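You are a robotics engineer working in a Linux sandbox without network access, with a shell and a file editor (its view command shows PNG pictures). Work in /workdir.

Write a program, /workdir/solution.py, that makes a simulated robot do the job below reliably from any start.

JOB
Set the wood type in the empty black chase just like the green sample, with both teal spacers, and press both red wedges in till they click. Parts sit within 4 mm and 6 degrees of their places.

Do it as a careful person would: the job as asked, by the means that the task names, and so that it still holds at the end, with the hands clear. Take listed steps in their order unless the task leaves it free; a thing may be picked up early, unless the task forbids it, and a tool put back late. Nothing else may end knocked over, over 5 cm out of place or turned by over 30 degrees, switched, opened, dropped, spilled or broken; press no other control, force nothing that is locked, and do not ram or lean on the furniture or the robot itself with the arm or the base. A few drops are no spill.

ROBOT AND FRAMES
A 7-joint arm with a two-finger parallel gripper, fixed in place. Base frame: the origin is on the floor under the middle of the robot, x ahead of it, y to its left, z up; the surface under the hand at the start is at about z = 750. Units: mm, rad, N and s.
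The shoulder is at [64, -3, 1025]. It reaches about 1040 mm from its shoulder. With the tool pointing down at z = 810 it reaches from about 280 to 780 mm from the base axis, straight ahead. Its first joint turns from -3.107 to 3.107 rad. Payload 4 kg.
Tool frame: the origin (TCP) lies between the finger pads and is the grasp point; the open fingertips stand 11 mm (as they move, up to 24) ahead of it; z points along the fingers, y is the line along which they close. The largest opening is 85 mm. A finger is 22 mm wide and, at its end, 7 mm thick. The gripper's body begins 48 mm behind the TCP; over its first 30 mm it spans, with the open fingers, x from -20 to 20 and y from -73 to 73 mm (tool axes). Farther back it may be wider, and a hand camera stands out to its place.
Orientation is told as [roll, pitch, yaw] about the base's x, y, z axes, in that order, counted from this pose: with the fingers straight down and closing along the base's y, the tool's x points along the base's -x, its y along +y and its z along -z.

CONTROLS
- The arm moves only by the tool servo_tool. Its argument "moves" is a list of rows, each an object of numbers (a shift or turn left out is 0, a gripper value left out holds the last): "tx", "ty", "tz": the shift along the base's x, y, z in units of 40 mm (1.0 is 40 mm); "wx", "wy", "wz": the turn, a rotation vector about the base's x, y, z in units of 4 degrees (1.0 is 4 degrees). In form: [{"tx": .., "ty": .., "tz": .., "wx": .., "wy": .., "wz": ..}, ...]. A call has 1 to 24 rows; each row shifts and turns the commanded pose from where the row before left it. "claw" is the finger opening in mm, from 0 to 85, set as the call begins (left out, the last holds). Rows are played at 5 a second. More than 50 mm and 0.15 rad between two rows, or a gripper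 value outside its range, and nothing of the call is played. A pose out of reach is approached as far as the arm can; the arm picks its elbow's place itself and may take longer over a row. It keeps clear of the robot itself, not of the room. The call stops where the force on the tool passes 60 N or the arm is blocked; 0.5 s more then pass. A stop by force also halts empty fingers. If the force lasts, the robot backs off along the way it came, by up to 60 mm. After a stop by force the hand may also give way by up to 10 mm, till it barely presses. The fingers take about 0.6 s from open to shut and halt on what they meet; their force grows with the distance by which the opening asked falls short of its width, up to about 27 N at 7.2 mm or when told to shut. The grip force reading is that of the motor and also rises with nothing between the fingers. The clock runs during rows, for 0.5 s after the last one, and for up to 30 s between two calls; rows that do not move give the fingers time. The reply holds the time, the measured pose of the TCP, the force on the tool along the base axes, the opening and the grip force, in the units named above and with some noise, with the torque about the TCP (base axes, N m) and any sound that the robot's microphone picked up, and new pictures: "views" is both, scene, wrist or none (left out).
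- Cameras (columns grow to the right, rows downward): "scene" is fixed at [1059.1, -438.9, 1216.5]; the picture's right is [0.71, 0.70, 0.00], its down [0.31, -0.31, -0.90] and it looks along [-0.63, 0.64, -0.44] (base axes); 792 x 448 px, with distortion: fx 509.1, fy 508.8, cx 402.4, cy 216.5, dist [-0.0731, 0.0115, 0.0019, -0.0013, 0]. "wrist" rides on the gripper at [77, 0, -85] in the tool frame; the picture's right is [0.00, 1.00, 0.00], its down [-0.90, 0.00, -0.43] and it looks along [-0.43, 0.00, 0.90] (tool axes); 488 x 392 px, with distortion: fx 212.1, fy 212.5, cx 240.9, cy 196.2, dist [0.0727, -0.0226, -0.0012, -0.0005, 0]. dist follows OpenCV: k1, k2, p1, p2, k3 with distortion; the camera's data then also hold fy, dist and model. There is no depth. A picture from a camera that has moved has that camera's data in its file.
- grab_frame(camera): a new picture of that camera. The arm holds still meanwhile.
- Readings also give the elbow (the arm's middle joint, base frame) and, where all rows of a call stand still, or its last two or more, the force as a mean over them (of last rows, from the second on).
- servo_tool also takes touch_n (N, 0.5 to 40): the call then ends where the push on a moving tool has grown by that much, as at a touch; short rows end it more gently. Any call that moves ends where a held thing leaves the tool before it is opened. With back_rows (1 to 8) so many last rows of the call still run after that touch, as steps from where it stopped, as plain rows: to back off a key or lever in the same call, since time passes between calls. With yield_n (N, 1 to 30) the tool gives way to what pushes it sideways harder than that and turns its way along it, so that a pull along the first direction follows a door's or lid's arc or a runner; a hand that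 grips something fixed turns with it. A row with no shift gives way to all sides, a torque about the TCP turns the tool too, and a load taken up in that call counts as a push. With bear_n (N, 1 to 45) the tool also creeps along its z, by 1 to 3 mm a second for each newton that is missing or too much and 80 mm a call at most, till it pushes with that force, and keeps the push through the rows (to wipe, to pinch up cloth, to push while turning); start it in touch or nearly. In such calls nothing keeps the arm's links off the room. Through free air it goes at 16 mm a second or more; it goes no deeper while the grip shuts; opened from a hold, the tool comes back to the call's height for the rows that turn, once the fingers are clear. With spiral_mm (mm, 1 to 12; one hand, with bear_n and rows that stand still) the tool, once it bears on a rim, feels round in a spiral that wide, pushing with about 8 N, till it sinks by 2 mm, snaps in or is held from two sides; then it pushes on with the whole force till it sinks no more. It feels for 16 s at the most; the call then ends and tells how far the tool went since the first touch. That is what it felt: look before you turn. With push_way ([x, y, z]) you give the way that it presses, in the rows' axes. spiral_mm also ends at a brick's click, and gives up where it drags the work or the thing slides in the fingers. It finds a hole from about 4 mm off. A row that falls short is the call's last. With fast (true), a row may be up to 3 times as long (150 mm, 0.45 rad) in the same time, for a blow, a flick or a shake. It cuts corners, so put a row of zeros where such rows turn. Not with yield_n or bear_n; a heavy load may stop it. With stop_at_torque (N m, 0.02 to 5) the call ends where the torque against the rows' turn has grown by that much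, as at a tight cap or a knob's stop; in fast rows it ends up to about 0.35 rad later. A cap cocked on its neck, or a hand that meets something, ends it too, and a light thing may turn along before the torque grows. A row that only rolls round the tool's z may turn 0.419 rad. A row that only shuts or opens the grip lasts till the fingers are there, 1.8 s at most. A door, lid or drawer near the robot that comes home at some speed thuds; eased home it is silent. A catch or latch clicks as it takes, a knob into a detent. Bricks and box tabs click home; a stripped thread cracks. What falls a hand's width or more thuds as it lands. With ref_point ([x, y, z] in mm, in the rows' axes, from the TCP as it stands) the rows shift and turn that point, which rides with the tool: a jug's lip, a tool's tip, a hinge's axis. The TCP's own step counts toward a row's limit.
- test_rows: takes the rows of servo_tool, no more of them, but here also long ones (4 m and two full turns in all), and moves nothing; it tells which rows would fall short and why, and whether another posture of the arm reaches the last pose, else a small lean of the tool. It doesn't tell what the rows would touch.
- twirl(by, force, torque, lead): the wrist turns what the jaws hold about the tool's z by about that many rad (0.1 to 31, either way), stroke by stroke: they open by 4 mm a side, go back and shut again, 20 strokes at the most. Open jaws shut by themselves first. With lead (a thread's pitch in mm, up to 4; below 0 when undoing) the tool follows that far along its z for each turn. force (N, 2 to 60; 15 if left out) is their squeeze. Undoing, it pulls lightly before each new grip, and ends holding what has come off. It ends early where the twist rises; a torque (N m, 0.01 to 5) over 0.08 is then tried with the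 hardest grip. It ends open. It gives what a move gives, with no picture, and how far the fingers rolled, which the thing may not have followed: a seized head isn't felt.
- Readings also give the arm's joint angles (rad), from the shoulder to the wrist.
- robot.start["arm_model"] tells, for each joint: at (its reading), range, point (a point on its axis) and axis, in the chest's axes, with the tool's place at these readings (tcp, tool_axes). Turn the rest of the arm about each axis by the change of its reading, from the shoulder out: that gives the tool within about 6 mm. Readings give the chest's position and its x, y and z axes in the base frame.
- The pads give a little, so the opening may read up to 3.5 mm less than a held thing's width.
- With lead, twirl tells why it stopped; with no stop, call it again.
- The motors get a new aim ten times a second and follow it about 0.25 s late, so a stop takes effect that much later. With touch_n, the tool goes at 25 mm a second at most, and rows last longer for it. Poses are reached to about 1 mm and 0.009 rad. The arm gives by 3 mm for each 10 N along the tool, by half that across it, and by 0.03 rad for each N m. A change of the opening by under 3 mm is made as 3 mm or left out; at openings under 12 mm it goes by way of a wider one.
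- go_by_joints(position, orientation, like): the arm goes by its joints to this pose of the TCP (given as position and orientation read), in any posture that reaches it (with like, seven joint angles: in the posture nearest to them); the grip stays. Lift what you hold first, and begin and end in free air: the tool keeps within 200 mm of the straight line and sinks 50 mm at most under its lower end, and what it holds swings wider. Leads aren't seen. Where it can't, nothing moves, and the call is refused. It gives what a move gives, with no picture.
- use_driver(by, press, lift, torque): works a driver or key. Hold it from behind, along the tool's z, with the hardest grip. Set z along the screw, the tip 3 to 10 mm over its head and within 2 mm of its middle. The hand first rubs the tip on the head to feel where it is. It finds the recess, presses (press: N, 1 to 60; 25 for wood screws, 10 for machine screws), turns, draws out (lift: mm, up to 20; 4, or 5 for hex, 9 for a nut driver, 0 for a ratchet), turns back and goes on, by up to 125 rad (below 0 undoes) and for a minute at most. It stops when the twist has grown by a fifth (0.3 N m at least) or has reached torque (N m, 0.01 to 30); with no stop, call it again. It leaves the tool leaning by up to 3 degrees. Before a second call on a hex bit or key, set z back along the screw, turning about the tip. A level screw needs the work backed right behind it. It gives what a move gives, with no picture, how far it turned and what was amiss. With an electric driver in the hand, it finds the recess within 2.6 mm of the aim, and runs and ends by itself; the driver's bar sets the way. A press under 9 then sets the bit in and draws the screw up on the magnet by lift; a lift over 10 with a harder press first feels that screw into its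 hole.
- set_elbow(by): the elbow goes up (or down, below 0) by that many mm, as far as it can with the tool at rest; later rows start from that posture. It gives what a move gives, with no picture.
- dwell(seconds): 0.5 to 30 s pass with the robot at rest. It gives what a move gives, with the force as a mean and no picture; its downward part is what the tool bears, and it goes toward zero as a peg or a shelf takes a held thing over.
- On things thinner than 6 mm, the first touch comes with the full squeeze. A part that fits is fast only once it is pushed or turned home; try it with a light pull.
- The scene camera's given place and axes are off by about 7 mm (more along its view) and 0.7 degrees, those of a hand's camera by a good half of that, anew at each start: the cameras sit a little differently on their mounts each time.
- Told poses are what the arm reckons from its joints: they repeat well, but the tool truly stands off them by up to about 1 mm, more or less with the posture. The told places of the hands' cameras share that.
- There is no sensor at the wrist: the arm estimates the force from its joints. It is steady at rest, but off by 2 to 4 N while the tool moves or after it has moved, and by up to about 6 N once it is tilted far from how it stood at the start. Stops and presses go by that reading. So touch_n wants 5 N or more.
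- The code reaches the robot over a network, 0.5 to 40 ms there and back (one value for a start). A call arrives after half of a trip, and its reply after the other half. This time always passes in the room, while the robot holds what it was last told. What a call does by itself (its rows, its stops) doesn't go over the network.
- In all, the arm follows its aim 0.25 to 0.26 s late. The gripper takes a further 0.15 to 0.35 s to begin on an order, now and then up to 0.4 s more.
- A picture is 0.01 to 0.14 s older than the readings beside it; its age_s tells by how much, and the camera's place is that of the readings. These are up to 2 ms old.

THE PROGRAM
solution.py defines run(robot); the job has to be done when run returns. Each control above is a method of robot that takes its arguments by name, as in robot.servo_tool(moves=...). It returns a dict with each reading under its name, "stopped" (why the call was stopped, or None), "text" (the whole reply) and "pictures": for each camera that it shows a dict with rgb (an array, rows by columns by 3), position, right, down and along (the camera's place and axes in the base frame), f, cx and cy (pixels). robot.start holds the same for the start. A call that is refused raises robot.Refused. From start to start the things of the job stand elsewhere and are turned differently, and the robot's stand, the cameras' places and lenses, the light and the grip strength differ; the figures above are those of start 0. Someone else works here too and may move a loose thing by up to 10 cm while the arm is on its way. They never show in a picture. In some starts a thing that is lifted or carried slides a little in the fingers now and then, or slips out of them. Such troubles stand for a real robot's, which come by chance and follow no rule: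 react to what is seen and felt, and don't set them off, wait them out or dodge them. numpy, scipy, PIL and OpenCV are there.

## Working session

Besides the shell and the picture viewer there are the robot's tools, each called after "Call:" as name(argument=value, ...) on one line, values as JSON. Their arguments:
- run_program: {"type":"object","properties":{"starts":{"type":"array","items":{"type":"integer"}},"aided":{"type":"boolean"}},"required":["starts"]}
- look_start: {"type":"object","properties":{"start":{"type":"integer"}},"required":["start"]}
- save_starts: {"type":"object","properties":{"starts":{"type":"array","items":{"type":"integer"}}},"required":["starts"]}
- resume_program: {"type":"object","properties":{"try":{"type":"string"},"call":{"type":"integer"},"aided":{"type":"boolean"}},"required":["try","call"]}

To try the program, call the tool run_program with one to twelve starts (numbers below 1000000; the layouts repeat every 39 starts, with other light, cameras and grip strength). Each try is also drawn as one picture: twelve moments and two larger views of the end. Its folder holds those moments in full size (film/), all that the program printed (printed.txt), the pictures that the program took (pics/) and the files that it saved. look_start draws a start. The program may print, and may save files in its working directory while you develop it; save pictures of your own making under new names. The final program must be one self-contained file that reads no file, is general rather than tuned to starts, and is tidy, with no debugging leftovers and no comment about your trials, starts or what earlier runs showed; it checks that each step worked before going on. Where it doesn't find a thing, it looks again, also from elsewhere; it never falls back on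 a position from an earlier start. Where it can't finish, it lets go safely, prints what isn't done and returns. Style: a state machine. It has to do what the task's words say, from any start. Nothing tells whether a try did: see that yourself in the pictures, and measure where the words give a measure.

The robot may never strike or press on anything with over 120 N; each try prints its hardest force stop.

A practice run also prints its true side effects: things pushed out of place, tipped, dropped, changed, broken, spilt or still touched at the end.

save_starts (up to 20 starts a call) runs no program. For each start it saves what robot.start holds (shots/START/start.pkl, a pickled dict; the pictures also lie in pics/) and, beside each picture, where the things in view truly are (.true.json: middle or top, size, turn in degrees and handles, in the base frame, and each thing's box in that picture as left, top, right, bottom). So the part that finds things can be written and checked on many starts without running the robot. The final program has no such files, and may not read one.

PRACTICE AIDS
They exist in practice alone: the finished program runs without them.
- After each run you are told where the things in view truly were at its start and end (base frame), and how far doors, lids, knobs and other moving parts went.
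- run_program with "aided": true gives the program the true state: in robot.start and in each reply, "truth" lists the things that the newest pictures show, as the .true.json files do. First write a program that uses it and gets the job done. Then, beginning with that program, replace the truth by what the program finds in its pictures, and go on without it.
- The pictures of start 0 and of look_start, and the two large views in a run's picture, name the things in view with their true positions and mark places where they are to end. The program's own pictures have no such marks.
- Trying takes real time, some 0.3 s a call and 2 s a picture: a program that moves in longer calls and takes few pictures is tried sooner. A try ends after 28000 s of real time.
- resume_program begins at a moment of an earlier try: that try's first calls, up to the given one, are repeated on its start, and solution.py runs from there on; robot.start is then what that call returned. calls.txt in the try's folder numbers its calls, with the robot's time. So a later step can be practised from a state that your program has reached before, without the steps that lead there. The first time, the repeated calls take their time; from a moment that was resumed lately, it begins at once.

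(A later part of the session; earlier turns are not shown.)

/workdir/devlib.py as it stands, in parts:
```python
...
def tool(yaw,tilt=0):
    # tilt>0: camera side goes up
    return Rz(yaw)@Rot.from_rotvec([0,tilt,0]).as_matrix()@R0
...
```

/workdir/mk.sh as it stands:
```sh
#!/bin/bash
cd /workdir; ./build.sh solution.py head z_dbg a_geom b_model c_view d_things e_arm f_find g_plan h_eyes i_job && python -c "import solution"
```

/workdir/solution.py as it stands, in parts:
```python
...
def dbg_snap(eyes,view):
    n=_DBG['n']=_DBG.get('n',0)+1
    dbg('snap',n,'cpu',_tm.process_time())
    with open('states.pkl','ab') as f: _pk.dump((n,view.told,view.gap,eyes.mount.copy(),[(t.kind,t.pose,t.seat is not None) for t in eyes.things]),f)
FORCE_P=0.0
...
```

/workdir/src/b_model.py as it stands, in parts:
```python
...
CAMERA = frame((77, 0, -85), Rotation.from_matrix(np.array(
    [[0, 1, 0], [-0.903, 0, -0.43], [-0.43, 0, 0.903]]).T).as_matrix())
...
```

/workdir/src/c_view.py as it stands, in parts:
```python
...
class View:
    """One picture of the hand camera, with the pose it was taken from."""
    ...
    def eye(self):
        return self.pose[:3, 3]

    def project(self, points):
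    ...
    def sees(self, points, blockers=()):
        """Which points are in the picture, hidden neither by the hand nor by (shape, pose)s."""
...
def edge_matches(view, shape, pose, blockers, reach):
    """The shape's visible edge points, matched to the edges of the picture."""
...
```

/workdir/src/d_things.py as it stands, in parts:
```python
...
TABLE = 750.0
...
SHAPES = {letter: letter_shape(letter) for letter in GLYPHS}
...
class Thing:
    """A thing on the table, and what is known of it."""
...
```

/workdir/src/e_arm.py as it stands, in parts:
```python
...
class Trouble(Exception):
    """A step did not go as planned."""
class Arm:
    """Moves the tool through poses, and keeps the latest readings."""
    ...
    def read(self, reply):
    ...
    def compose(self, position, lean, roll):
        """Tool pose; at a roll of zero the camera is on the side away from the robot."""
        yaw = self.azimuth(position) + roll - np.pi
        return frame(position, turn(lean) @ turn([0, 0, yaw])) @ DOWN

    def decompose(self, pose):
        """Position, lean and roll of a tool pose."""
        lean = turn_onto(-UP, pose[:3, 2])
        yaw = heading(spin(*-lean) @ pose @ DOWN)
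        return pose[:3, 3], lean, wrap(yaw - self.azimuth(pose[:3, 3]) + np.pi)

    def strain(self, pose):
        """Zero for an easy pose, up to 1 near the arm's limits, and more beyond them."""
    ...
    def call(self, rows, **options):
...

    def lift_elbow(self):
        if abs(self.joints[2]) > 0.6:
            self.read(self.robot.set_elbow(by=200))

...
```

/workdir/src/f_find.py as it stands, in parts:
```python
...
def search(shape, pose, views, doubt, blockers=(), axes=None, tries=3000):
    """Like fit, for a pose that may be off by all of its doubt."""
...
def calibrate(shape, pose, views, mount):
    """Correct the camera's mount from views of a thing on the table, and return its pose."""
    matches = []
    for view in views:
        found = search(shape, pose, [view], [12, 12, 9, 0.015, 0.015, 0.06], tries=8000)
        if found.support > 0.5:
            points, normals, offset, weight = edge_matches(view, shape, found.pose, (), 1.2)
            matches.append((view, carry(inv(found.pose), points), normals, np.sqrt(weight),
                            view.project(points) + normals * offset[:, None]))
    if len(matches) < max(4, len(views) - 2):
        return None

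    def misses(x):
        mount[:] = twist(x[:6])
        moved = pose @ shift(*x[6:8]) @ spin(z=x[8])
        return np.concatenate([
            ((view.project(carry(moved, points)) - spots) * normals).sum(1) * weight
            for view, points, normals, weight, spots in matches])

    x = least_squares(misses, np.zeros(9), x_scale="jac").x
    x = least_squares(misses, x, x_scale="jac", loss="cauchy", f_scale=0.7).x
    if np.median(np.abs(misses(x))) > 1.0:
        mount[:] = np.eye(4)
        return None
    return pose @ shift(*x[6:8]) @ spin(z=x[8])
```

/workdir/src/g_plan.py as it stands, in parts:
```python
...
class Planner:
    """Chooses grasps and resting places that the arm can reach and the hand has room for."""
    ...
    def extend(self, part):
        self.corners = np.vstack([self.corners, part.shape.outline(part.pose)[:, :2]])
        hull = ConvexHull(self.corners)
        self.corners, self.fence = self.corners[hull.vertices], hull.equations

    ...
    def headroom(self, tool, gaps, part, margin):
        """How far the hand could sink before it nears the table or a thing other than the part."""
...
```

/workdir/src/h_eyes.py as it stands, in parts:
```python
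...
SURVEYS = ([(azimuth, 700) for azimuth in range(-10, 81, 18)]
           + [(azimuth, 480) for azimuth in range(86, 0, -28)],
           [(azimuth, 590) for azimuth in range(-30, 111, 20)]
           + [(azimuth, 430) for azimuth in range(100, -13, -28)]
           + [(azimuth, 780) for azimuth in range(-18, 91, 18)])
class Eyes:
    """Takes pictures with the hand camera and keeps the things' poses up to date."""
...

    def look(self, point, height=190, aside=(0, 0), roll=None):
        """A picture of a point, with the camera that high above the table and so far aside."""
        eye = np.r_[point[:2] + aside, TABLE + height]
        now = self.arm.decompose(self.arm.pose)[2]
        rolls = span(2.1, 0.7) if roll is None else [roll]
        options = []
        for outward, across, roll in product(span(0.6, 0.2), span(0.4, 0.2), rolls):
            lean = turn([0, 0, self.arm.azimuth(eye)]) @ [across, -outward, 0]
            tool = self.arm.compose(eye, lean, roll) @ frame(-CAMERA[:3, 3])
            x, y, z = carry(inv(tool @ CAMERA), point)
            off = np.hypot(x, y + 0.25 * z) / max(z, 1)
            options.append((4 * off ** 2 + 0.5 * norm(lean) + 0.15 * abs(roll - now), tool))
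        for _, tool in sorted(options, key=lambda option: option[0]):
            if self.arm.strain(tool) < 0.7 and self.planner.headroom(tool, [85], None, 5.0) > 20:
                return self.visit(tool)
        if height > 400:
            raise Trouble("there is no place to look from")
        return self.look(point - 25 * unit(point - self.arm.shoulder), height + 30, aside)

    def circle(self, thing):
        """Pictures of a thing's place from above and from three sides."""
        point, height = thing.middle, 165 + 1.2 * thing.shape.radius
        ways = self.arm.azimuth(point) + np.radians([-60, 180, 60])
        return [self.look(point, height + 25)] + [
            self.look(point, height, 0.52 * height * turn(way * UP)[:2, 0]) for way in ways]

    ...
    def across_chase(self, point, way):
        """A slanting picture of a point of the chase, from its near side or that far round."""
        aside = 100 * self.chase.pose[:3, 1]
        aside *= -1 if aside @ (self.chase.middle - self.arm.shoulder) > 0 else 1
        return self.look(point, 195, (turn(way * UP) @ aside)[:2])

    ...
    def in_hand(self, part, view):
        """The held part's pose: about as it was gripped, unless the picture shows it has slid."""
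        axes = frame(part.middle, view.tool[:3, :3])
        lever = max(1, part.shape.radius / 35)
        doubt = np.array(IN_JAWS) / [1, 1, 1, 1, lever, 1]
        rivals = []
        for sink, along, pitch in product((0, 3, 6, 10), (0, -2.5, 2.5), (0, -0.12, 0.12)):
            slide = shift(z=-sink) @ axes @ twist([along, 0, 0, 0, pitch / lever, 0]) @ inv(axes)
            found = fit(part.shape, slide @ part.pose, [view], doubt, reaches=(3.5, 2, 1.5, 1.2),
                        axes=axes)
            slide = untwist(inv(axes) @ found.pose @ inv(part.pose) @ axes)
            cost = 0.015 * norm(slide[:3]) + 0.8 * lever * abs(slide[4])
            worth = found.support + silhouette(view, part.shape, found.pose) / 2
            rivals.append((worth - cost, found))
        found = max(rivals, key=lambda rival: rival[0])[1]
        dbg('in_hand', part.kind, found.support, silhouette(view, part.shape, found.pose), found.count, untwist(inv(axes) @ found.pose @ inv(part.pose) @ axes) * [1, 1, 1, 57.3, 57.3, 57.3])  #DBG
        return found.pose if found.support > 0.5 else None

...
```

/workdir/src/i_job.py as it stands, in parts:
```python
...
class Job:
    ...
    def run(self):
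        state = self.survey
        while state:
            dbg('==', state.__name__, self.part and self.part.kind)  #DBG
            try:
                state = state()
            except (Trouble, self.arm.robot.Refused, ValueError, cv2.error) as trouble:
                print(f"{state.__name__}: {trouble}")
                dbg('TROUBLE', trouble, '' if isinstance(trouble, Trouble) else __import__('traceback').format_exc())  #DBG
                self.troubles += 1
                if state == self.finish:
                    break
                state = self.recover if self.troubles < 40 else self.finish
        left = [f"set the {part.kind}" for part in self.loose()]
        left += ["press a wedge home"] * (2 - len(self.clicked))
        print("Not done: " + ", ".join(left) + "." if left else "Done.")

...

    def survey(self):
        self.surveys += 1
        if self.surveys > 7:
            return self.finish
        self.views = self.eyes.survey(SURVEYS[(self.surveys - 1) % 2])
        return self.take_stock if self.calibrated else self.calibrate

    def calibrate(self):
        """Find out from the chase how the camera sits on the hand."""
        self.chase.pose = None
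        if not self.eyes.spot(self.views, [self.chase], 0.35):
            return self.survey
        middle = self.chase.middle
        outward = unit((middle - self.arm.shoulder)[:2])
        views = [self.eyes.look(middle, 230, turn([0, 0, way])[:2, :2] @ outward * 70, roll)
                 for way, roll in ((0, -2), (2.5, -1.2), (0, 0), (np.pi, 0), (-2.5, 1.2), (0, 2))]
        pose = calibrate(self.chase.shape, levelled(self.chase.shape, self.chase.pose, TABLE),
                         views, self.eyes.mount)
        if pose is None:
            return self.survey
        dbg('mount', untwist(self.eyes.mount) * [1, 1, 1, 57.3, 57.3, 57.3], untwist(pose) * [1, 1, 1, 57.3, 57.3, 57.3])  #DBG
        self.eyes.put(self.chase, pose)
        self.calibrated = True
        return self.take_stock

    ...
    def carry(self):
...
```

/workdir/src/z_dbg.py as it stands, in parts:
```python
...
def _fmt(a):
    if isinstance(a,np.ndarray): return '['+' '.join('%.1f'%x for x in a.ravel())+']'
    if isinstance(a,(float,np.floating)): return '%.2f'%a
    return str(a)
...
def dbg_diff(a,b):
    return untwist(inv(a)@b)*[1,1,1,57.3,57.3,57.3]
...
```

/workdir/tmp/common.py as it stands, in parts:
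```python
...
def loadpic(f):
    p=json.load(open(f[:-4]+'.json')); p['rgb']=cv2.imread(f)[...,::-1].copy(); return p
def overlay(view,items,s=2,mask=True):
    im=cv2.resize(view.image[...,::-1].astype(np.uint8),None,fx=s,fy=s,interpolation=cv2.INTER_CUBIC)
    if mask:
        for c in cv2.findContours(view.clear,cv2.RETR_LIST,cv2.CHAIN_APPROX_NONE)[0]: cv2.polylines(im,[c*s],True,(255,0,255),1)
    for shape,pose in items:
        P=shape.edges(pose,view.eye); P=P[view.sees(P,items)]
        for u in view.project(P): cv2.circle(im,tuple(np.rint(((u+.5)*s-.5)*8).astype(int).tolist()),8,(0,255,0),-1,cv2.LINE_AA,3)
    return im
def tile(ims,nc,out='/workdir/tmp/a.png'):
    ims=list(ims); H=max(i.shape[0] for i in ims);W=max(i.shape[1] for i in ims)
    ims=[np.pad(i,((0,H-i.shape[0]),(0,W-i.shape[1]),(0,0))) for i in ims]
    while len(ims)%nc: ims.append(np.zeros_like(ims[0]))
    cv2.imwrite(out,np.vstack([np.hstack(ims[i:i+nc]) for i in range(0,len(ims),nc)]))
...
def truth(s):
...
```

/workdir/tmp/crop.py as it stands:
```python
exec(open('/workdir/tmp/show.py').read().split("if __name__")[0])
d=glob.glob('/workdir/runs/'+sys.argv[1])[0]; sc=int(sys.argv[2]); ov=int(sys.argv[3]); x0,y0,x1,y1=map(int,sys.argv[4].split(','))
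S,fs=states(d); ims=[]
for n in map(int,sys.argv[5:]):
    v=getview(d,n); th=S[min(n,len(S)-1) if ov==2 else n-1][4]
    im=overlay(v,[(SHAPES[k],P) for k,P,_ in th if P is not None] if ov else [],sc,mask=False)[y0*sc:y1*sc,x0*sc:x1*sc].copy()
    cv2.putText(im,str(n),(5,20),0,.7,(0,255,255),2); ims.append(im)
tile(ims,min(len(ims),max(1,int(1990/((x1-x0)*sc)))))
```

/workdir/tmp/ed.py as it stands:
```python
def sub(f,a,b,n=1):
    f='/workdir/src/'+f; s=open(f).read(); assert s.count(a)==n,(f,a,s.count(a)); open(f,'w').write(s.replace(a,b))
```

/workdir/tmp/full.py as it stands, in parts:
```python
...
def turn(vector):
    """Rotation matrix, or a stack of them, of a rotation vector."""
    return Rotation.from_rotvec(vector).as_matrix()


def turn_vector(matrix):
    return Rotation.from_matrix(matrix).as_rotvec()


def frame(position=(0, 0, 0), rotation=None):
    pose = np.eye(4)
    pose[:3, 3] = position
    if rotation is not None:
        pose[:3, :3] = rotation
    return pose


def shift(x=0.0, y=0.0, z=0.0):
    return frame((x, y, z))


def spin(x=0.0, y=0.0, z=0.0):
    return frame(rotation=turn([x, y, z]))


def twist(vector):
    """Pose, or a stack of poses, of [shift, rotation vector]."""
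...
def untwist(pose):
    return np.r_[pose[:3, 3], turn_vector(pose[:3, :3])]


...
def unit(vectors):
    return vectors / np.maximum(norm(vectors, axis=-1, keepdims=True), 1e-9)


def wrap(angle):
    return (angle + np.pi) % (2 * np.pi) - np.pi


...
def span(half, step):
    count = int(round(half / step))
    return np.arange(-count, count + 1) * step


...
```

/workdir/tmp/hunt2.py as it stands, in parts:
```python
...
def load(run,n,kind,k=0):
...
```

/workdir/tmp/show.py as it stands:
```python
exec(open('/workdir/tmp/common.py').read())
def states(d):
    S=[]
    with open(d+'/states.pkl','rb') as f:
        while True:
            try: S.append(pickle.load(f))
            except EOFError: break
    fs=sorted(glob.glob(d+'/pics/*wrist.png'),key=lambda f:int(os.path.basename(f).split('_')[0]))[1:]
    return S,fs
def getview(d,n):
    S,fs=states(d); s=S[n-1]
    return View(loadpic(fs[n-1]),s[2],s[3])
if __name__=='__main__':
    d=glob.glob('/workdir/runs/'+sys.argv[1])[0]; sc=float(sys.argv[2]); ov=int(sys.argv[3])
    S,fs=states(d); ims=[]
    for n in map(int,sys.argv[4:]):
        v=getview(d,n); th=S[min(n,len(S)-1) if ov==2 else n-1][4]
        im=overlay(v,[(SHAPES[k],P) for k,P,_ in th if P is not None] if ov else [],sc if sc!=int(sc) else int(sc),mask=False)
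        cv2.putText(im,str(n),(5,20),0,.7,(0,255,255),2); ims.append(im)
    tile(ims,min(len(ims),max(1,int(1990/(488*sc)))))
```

```bash
cd /workdir && grep "^mount" runs/020*/debug.txt | cut -c1-150; for r in 90 93 94 95 97 98 100 101; do echo $r $(grep "^in_hand [A-Zb]" runs/020_start$r/debug.txt | tr -d '[]' | awk '$3>0.75{x+=$6;y+=$7;z+=$8;a+=$9;b+=$10;c+=$11;n++} END{print n,x/n,y/n,z/n,a/n,b/n,c/n}'); done; sed -n 1,75p runs/020_start93/debug.txt | grep -v "^snap" | cut -c1-140; python tmp/crop.py 020_start93 3 0 140,140,340,340 40 82 84
```

```text
runs/020_start100/debug.txt:mount [4.3 0.6 -0.4 0.4 -0.1 -0.7] [482.2 214.9 750.0 0.0 -0.0 166.0]
runs/020_start101/debug.txt:mount [-1.2 -0.1 -0.2 -0.5 -0.4 0.6] [600.8 68.5 750.0 -0.0 -0.0 -45.0]
runs/020_start90/debug.txt:mount [-1.0 4.1 5.3 -0.0 -0.5 -0.1] [673.6 297.2 750.0 0.0 -0.0 130.4]
runs/020_start93/debug.txt:mount [2.0 1.8 0.6 -0.3 -0.2 -1.9] [661.7 332.5 750.0 0.0 -0.0 -46.7]
runs/020_start94/debug.txt:mount [0.6 -0.5 -4.1 -0.1 -0.5 0.3] [686.1 327.8 750.0 -0.0 0.0 -45.5]
runs/020_start95/debug.txt:mount [3.9 3.7 -2.6 0.2 -0.2 0.1] [639.7 347.9 750.0 0.0 -0.0 -52.2]
runs/020_start97/debug.txt:mount [3.2 0.2 8.6 -0.0 0.4 -0.1] [673.3 262.4 750.0 0.0 -0.0 -41.5]
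runs/020_start98/debug.txt:mount [0.6 1.5 0.7 0.2 -0.2 -0.3] [643.4 151.4 750.0 -0.0 -0.0 -49.9]
90 8 -0.625 0.8 0.425 0.275 0.175 -0.05
93 15 -0.54 2.18 0.493333 0.606667 0.573333 -0.986667
94 9 -1.4 0.233333 1.41111 0.0111111 0.277778 0.211111
95 8 -0.7 1.15 0.7 0.025 -0.325 -0.0375
97 8 -0.725 0.35 0.7375 -0.275 -0.2375 0.0375
98 8 -1 0.7 0.4625 -0.05 -0.45 0.125
100 6 -0.716667 2.13333 1.71667 0.35 -0.9 -0.183333
101 7 -0.928571 0.3 -0.0571429 0.128571 -0.2 0.2
== survey None
== calibrate None
spot chase 0.72 [665.1 333.1 759.1] None
mount [2.0 1.8 0.6 -0.3 -0.2 -1.9] [661.7 332.5 750.0 0.0 -0.0 -46.7]
== take_stock None
== survey None
== take_stock None
spot sample 0.58 [951.8 8.6 780.1] None
spot stick 0.89 [621.2 131.6 760.2] None
spot block 0.86 [775.7 210.6 759.6] None
spot wedge 0.81 [734.1 -12.2 756.7] None
spot A 0.78 [410.6 372.9 760.8] None
spot wedge 0.77 [824.5 131.3 754.9] None
spot S 0.77 [421.7 529.5 759.7] None
spot G 0.75 [376.1 561.3 761.3] None
spot D 0.75 [532.9 473.4 761.0] None
spot R 0.74 [546.3 274.6 760.9] None
spot N 0.72 [435.2 303.5 761.8] None
spot E 0.71 [634.2 189.9 762.1] None
== read_sample None
row {'S': np.float64(-93.1), 'N': np.float64(-65.1), 'E': np.float64(-39.2), 'D': np.float64(-15.4), 'R': np.float64(11.9), 'A': np.float64(
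== choose None
== locate S
measure S 1 flat sup 0.88 0.94 189 worst 0.93 col 1.00 d [-0.2 2.3 -0.1 -0.0 0.0 0.3]
spot G 0.82 [372.7 566.5 760.9] 6.24
spot D 0.78 [540.8 478.8 760.6] 9.64
== plan_step S
measure S 1 FREE sup 0.88 0.97 189 worst 0.97 col 1.00 d [0.1 0.0 -1.7 -0.2 0.1 -0.0]
measure S 1 FREE sup 0.62 0.69 243 worst 0.64 col 1.00 d [-1.0 0.2 -0.8 0.7 3.3 0.2]
ends S [(0.974, 189), (0.691, 243)]
plan 0.00 True 58.00 [0.0 0.0 34.0 0.0 0.0 0.0] [608.2 410.3 755.0 0.0 -0.0 -46.7]
== approach S
measure S 2 flat sup 0.66 0.68 432 worst 0.85 col 1.00 d [0.0 -0.0 1.7 0.2 -0.1 0.4]
== grip S
grip 42.10 [-0.6 0.4 -1.2 -0.2 -0.2 -0.2] [-0.8 0.9 0.9]
== carry S
```

View /workdir/tmp/a.png

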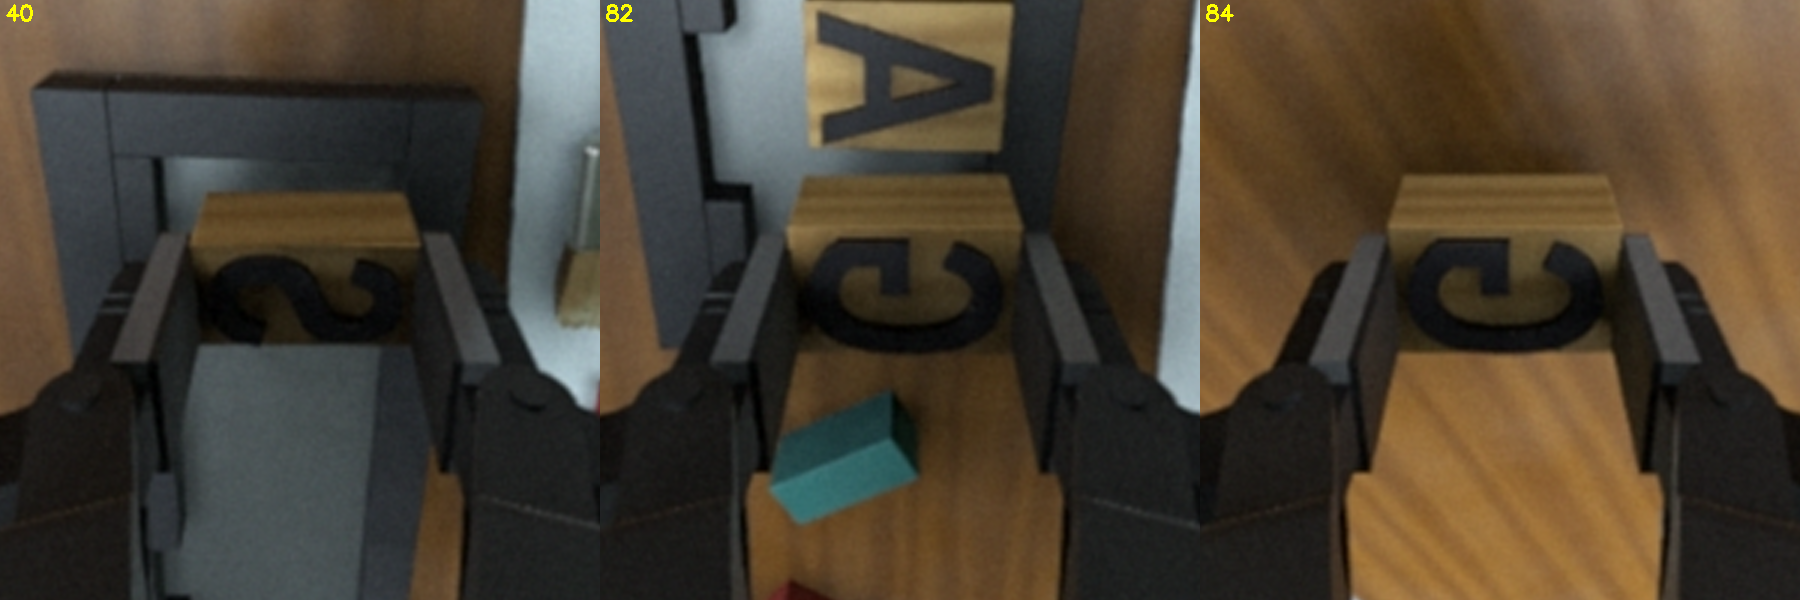

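```bash
cd /workdir && cat > tmp/cal.py <<'E'
exec(open('/workdir/tmp/show.py').read().split("if __name__")[0])
def dbg(*a): print(' '.join(_fmt(x) for x in a))
def setup(run):
    d='/workdir/runs/'+run; S,fs=states(d); mount=np.eye(4)
    views=[View(loadpic(fs[n]),S[n][2],mount) for n in range(16)]
    pose=S[10][4][0][1]
    return views,pose,mount
if __name__=='__main__':
  for run in sys.argv[1:]:
    views,pose,mount=setup(run); sh=SHAPES['chase']; ims=[]
    for v in views[10:]:
        f=search(sh,pose,[v],[12,12,9,0.015,0.015,0.06],tries=8000)
        print(run,round(f.support,2),f.count,f.pose[:3,3],np.degrees(turn_vector(f.pose[:3,:3])),'eye',v.eye-pose[:3,3])
        ims.append(overlay(v,[(sh,f.pose)],1,mask=False))
    tile(ims,3)
E
python tmp/cal.py 020_start100 020_start93
```

```text
020_start100 0.93 542 [485.076 215.865 748.626] [  0.224  -0.169 165.237] eye [ 63.029  31.761 230.1  ]
020_start100 0.98 596 [483.237 217.564 749.772] [  0.99   -0.353 165.376] eye [-69.571  10.561 228.2  ]
020_start100 0.93 539 [480.03  217.461 749.804] [  0.608   0.158 165.205] eye [ 61.229  32.561 229.4  ]
020_start100 0.99 503 [479.827 216.82  749.639] [  0.277   0.006 165.294] eye [-61.771 -32.939 229.6  ]
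020_start100 0.99 537 [479.199 213.506 749.302] [  0.119   0.713 165.279] eye [-32.771 -64.339 228.   ]
020_start100 0.9 529 [481.061 211.594 749.868] [ -0.205   0.829 165.372] eye [ 61.729  31.261 229.   ]
020_start93 0.69 29 [663.617 331.854 748.778] [  0.005   0.011 -48.857] eye [ 63.148  36.1   229.5  ]
020_start93 0.97 513 [664.118 329.638 751.061] [ -0.202  -0.022 -48.727] eye [-70.152  11.3   228.8  ]
020_start93 0.99 531 [665.352 333.081 749.23 ] [  0.212  -0.206 -48.656] eye [ 60.648  34.3   229.3  ]
020_start93 0.95 535 [665.195 333.078 751.038] [ -0.139  -0.298 -48.75 ] eye [-60.752 -32.3   228.6  ]
020_start93 0.87 520 [662.19  335.157 751.229] [  0.257  -0.344 -48.73 ] eye [-28.952 -62.5   228.5  ]
020_start93 0.75 32 [659.949 340.013 747.752] [ -0.006   0.035 -49.142] eye [ 61.848  35.3   229.3  ]
```

View /workdir/tmp/a.png

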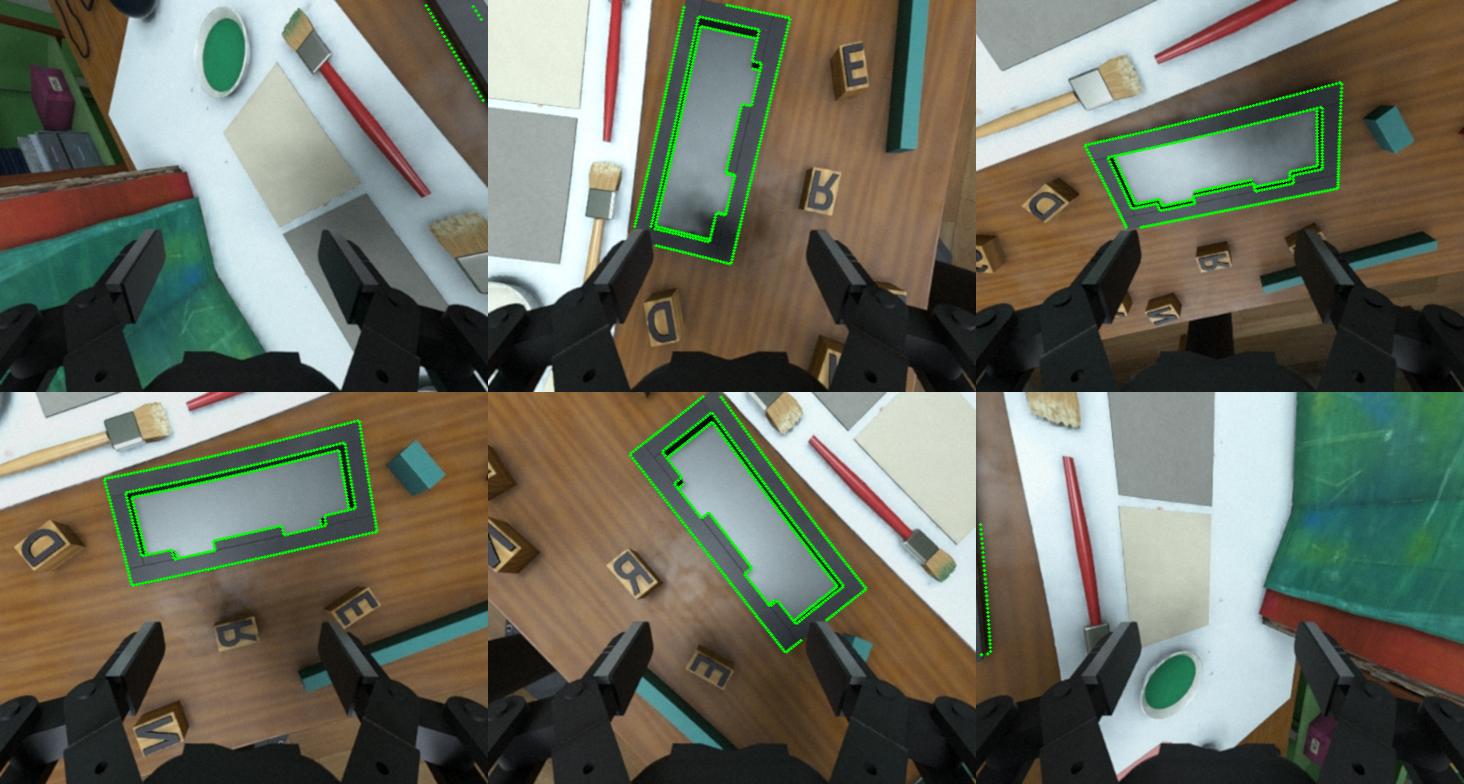

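```bash
cd /workdir && cat > tmp/cal2.py <<'E'
__name__='x'; exec(open('/workdir/tmp/cal.py').read())
sh=SHAPES['chase']
def gather(views,pose,far):
    out=[]
    for view in views:
        if view.sees(carry(pose,sh.points)).mean()<0.3: continue
        found = search(sh, pose, [view], [12, 12, 9, 0.015, 0.015, 0.06], tries=5000)
        if found.support > 0.65 and found.count>150:
            points, normals, offset, weight = edge_matches(view, sh, found.pose, (), 1.2)
            out.append((view, carry(inv(found.pose), points), normals, np.sqrt(weight), view.project(points) + normals * offset[:, None]))
    return out
def solve(matches,pose,mount,prior,wob):
    n=len(matches)
    def misses(x):
        mount[:] = twist(x[:6])
        moved = pose @ shift(*x[6:8]) @ spin(z=x[8])
        r=[((view.project(carry(moved@(twist(x[9+6*k:15+6*k]) if wob else np.eye(4)), points)) - spots) * normals).sum(1) * weight for k,(view, points, normals, weight, spots) in enumerate(matches)]
        if prior: r.append(prior*x[:6]/[4,4,4,.007,.007,.007])
        if wob: r.append(prior*(x[9:].reshape(-1,6)/[.6,.6,.6,.002,.002,.002]).ravel())
        return np.concatenate(r)
    x = least_squares(misses, np.zeros(9+6*n*wob), x_scale="jac").x
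    if not wob: x = least_squares(misses, x, x_scale="jac", loss="cauchy", f_scale=0.7).x
    misses(x)
    return x,pose @ shift(*x[6:8]) @ spin(z=x[8])
def holds(d):
    H=[]
    with open(d+'/holds.pkl','rb') as f:
        while True:
            try: H.append(pickle.load(f))
            except EOFError: return H
for run in sys.argv[1:]:
    d='/workdir/runs/'+run
    if not os.path.exists(d+'/holds.pkl'): continue
    views,pose,mount=setup(run); S,fs=states(d)
    T=[P for k,P in truth(int(run.split('start')[1])) if k=='chase'][0]
    near=gather(views[10:],pose,0); far=gather(views[:10],pose,1)
    H=[h for h in holds(d) if h[1] in 'NDRA'][:3]
    hv=[View(loadpic(fs[n-1]),S[n-1][2],mount) for n,_,_ in H]
    for name,m,prior,wob in (('near',near,0,0),('all ',near+far,0,0),('wobN',near,2,1),('wobA',near+far,2,1)):
        x,P=solve(m,pose,mount,prior,wob); o=[]
        for (n,k,Q),v in zip(H,hv):
            axes=frame(carry(Q,SHAPES[k].middle),v.tool[:3,:3])
            f=search(SHAPES[k],Q,[v],[3,3.5,3,.02,.03,.03],axes=axes,tries=4000)
            o.append(untwist(inv(axes)@f.pose@inv(Q)@axes))
        print(run[-8:],name,len(m),_fmt(x[:6]*[1,1,1,57.3,57.3,57.3]),'chase err',_fmt(dbg_diff(T,P)[[0,1,5]]),'hand',_fmt(np.median(o,0)*[1,1,1,57.3,57.3,57.3]),flush=True)
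E
(python tmp/cal2.py 020_start{90,93,94,95,97,98,100,101} > tmp/c1.txt &  python tmp/cal2.py 015_start{78,79,81,82,83,85,86,88} > tmp/c2.txt; wait); cat tmp/c1.txt tmp/c2.txt
```

```text
_start90 near 4 [-2.5 3.4 4.9 -0.1 -0.3 0.8] chase err [0.7 0.8 -0.5] hand [-0.8 -0.1 -0.5 -0.5 -0.8 0.7]
_start90 all  8 [-2.3 2.6 4.8 -0.3 -0.1 -0.1] chase err [1.0 0.6 0.4] hand [-0.3 0.6 -0.3 -0.3 -0.9 -0.2]
_start90 wobN 4 [-2.3 3.2 4.8 -0.2 -0.2 0.1] chase err [0.8 0.7 0.2] hand [-0.6 0.5 -0.5 -0.3 -0.8 0.0]
_start90 wobA 8 [-2.4 3.1 4.9 -0.2 -0.1 -0.1] chase err [0.9 0.5 0.4] hand [-0.6 0.6 -0.3 -0.3 -0.8 -0.1]
_start93 near 4 [1.2 3.3 1.0 -0.0 -0.3 -0.3] chase err [-0.8 0.4 0.6] hand [-1.9 -0.0 1.1 0.3 -0.3 0.7]
_start93 all  8 [0.6 2.9 1.1 -0.1 -0.2 -0.1] chase err [-0.7 0.5 0.4] hand [-1.7 -0.5 1.2 0.2 -0.4 0.9]
_start93 wobN 4 [0.6 2.7 0.9 -0.1 -0.3 0.0] chase err [-0.7 0.5 0.3] hand [-1.6 -0.6 1.1 0.1 -0.4 1.0]
_start93 wobA 8 [0.7 2.7 1.1 -0.1 -0.3 -0.1] chase err [-0.7 0.6 0.4] hand [-1.6 -0.4 1.2 0.2 -0.4 0.9]
_start94 near 4 [0.6 -1.4 -4.4 -0.3 -0.5 0.2] chase err [0.9 0.8 -0.4] hand [-0.4 -0.4 1.4 -0.0 -0.6 -0.2]
_start94 all  8 [0.2 -1.5 -4.4 -0.3 -0.3 -0.1] chase err [0.9 0.9 -0.2] hand [-0.4 -0.3 1.5 -0.0 -0.6 -0.4]
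_start94 wobN 4 [0.2 -1.5 -4.5 -0.3 -0.4 0.0] chase err [0.9 0.8 -0.3] hand [-0.4 -0.4 1.4 -0.0 -0.6 -0.4]
_start94 wobA 8 [0.2 -1.6 -4.5 -0.3 -0.4 -0.0] chase err [0.9 0.9 -0.2] hand [-0.3 -0.3 1.4 -0.0 -0.6 -0.5]
_start95 near 4 [2.1 3.1 -3.0 0.1 0.1 1.2] chase err [-0.1 -1.0 -1.2] hand [0.4 -0.6 -0.8 -0.2 -0.8 0.9]
_start95 all  9 [2.4 3.7 -2.5 0.3 0.3 0.1] chase err [-0.5 -1.0 -0.1] hand [-0.1 0.5 -0.4 0.1 -0.6 -0.1]
_start95 wobN 4 [2.9 2.6 -3.1 0.0 0.1 0.1] chase err [-0.6 -0.8 -0.1] hand [0.6 0.6 -0.8 0.2 -0.9 -0.1]
_start95 wobA 9 [2.4 2.6 -3.0 0.1 0.2 0.1] chase err [-0.7 -0.7 -0.1] hand [0.8 0.4 -0.7 0.1 -0.8 -0.1]
_start97 near 4 [1.9 -1.0 8.1 -0.3 0.5 0.6] chase err [0.1 -2.2 -0.2] hand [0.4 -1.5 0.9 -0.7 -1.9 0.4]
_start97 all  9 [2.7 -0.2 8.6 -0.0 0.5 -0.1] chase err [-0.2 -2.1 0.5] hand [-0.1 -0.5 1.3 -0.4 -1.7 -0.2]
_start97 wobN 4 [2.9 -0.3 8.1 -0.2 0.3 0.1] chase err [-0.3 -2.2 0.2] hand [-0.1 -0.7 0.8 -0.4 -1.8 0.1]
_start97 wobA 9 [3.2 -0.2 8.3 -0.1 0.4 -0.1] chase err [-0.4 -2.1 0.5] hand [-0.1 -0.2 1.0 -0.3 -1.7 -0.1]
_start98 near 6 [0.6 1.5 0.7 0.2 -0.2 -0.3] chase err [0.0 -0.8 0.1] hand [-1.3 1.0 0.8 -0.3 -1.0 0.1]
_start98 all  10 [0.6 1.2 0.8 0.2 -0.2 -0.3] chase err [0.0 -0.8 0.1] hand [-1.2 1.0 0.9 -0.4 -1.1 0.2]
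_start98 wobN 6 [0.3 1.0 0.5 0.1 -0.2 -0.3] chase err [-0.1 -0.7 0.1] hand [-1.0 0.8 0.7 -0.4 -1.2 0.2]
_start98 wobA 10 [0.4 1.0 0.5 0.1 -0.2 -0.3] chase err [-0.1 -0.7 0.0] hand [-0.9 0.8 0.6 -0.4 -1.2 0.2]
start100 near 6 [4.3 0.6 -0.4 0.4 -0.1 -0.7] chase err [0.6 1.3 -0.0] hand [0.5 2.4 1.3 0.1 -0.9 -0.4]
start100 all  9 [2.9 0.8 -0.2 0.4 0.1 -0.4] chase err [0.5 1.3 -0.3] hand [0.4 1.3 1.5 -0.1 -0.8 -0.0]
start100 wobN 6 [3.0 0.4 -0.4 0.3 0.0 -0.0] chase err [0.5 1.4 -0.7] hand [0.6 1.0 1.3 -0.2 -0.9 0.3]
start100 wobA 9 [2.8 0.5 -0.3 0.4 0.1 -0.3] chase err [0.6 1.4 -0.4] hand [0.6 1.2 1.4 -0.1 -0.9 -0.0]
start101 near 6 [-1.2 -0.1 -0.2 -0.5 -0.4 0.6] chase err [0.9 0.2 -0.0] hand [-1.0 0.2 -0.7 0.4 -0.8 0.6]
start101 all  9 [-1.1 0.2 -0.1 -0.4 -0.4 0.5] chase err [0.9 0.2 0.1] hand [-1.3 0.3 -0.5 0.4 -0.7 0.5]
start101 wobN 6 [-1.1 0.3 -0.1 -0.3 -0.4 0.3] chase err [0.9 0.1 0.2] hand [-1.3 0.5 -0.6 0.4 -0.7 0.3]
start101 wobA 9 [-1.2 0.5 -0.1 -0.3 -0.4 0.4] chase err [0.9 0.2 0.1] hand [-1.4 0.4 -0.6 0.4 -0.6 0.4]
```

```bash
cd /workdir && python - <<'E'
exec(open('/workdir/tmp/ed.py').read())
s=open('src/h_eyes.py').read()
a=s.index('    def look('); b=s.index('    def circle(')
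s=s[:a]+'''    def look(self, point, height=190, aside=(0, 0), roll=None):
        """A picture of a point, with the camera that high above the table and so far aside.

        Where the arm cannot hold the camera there, it looks from nearer the robot.
        """
        now = self.arm.decompose(self.arm.pose)[2]
        rolls = span(2.1, 0.7) if roll is None else [roll]
        inward = unit((self.arm.shoulder - point)[:2])
        for back in range(0, 251, 25):
            eye = np.r_[point[:2] + aside + back * inward, TABLE + height + 0.5 * back]
            options = []
            for outward, across, roll in product(span(0.6, 0.2), span(0.4, 0.2), rolls):
                lean = turn([0, 0, self.arm.azimuth(eye)]) @ [across, -outward, 0]
                tool = self.arm.compose(eye, lean, roll) @ frame(-CAMERA[:3, 3])
                x, y, z = carry(inv(tool @ CAMERA), point)
                off = np.hypot(x, y + 0.25 * z) / max(z, 1)
                if off < 0.45:
                    options.append((4 * off ** 2 + 0.5 * norm(lean) + 0.15 * abs(roll - now), tool))
            for _, tool in sorted(options, key=lambda option: option[0]):
                if self.arm.strain(tool) < 0.7 and self.planner.headroom(tool, [85], None, 5) > 20:
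                    if back: dbg('look back', back)  #DBG
                    return self.visit(tool)
        raise Trouble("there is no place to look from")

'''+s[b:]
open('src/h_eyes.py','w').write(s)
sub('f_find.py','''        found = search(shape, pose, [view], [12, 12, 9, 0.015, 0.015, 0.06], tries=8000)
        if found.support > 0.5:
''','''        if view.sees(carry(pose, shape.points)).mean() < 0.3:
            continue
        found = search(shape, pose, [view], [12, 12, 9, 0.015, 0.015, 0.06], tries=8000)
        if found.support > 0.65:
''')
sub('f_find.py','if len(matches) < max(4, len(views) - 2):','if len(matches) < 6:')
sub('i_job.py','''                         views, self.eyes.mount)''','''                         views + self.views, self.eyes.mount)''')
sub('h_eyes.py','''        for sink, along, pitch in product((0, 3, 6, 10), (0, -2.5, 2.5), (0, -0.12, 0.12)):
            slide = shift(z=-sink) @ axes @ twist([along, 0, 0, 0, pitch / lever, 0]) @ inv(axes)
''','''        for sink, along, across, pitch in product((0, 3, 6, 10), (0, -2.5, 2.5), (-1, 1.5),
                                                  (0, -0.12, 0.12)):
            slide = twist([along, across, 0, 0, pitch / lever, 0])
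            slide = shift(z=-sink) @ axes @ slide @ inv(axes)
''')
sub('e_arm.py','''    def lift_elbow(self):''','''    def unwind(self):
        """Roll the wrist to the middle of its range, and bring the arm into its plain posture."""
        self.call([np.r_[0, 0, 0, 0, 0, -self.joints[6] / 24]] * 24)
        azimuth = float(self.azimuth(self.pose[:3, 3]))
        self.read(self.robot.go_by_joints(
            position=self.pose[:3, 3].tolist(), orientation=[0.0, 0.0, wrap(azimuth - np.pi)],
            like=[azimuth, 0.4, 0.0, 1.5, 0.0, 1.3, 0.0]))

    def lift_elbow(self):''')
E
cat > tmp/looktest.py <<'E'
exec(open('/workdir/tmp/common.py').read())
import collections
class R: pass
backs=collections.Counter()
def dbg(*a): backs[(tag,a[1])]+=1
for s in range(39):
    r=R(); r.start=pickle.load(open(f'shots/{s}/start.pkl','rb')); arm=Arm(r)
    things=[]
    for k,P in truth(s):
        t=Thing(k); t.pose=P; things.append(t)
    chase=[t for t in things if t.kind=='chase'][0]
    pl=Planner(arm,things); eyes=Eyes(arm,pl,chase)
    for t in things: pl.extend(t)
    def visit(tool): arm.pose=tool; backs[(tag,'n')]+=1
    eyes.visit=visit; arm.pose=arm.compose(np.r_[400,400,950.],np.zeros(3),0)
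    middle=chase.middle; outward=unit((middle-arm.shoulder)[:2])
    try:
        tag='cal'
        for way, roll in ((0, -2), (2.5, -1.2), (0, 0), (np.pi, 0), (-2.5, 1.2), (0, 2)): eyes.look(middle, 230, turn([0, 0, way])[:2, :2] @ outward * 70, roll)
        tag='across'
        for x in (-90,0,90):
            for way in (0,np.pi,.7): eyes.across_chase(carry(chase.pose,np.r_[x,0,15]),way)
        for t in things:
            if t is chase: continue
            tag='locate'; eyes.look(t.middle,t.top-TABLE+155+.6*t.shape.radius)
            tag='circle'; eyes.circle(t)
            if t.kind=='wedge':
                tag='wedge'
                for side in (-90,90): eyes.look(t.middle,150,t.pose[:2,0]*side)
    except Trouble as e: print(s,tag,e)
print(sorted(backs.items(),key=str))
E
./mk.sh; time python tmp/looktest.py
```

```text
29 circle there is no place to look from
[(('across', 'n'), 351), (('across', 25), 8), (('cal', 'n'), 234), (('cal', 100), 2), (('cal', 25), 8), (('cal', 50), 22), (('cal', 75), 4), (('circle', 'n'), 1682), (('circle', 225), 1), (('circle', 25), 22), (('circle', 250), 3), (('locate', 'n'), 421), (('wedge', 'n'), 152), (('wedge', 25), 8), (('wedge', 50), 5)]
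real	0m38.389s
user	0m38.459s
sys	0m0.100s
```

```bash
cd /workdir && python - <<'E'
exec(open('/workdir/tmp/ed.py').read())
sub('h_eyes.py','TABLE + height + 0.5 * back]','TABLE + height + back]')
sub('h_eyes.py','it looks from nearer the robot.','it looks from higher and nearer the robot.')
sub('i_job.py','''        self.views = self.eyes.survey(SURVEYS[(self.surveys - 1) % 2])
''','''        self.views = self.eyes.survey(SURVEYS[(self.surveys - 1) % 2])
''')
sub('i_job.py','''        state = self.survey
        while state:''','''        state = self.wake
        while state:''')
sub('i_job.py','''    def survey(self):
''','''    def wake(self):
        dbg('joints', self.arm.joints, self.arm.pose[:3, 3], self.arm.decompose(self.arm.pose)[2])  #DBG
        self.arm.unwind()
        dbg('joints', self.arm.joints, self.arm.pose[:3, 3], self.arm.decompose(self.arm.pose)[2])  #DBG
        return self.survey

    def survey(self):
''')
E
./mk.sh; python tmp/looktest.py; cp solution.py tmp/dev.py; python - <<'E'
s=open('/workdir/solution.py').read()
s=s.replace("        self.calibrated = True\n        return self.take_stock","        print(open('debug.txt').read())\n        return None")
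s=s.replace('print("Not done: " + ", ".join(left) + "." if left else "Done.")','pass')
open('/workdir/solution.py','w').write(s.replace("    dbg('snap',n,'cpu',_tm.process_time())\n",""))
E
```

```text
[(('across', 'n'), 351), (('across', 25), 8), (('cal', 'n'), 234), (('cal', 100), 2), (('cal', 25), 8), (('cal', 50), 20), (('cal', 75), 6), (('circle', 'n'), 1716), (('circle', 125), 3), (('circle', 150), 1), (('circle', 25), 22), (('circle', 75), 1), (('locate', 'n'), 429), (('wedge', 'n'), 156), (('wedge', 25), 8), (('wedge', 50), 5)]
```

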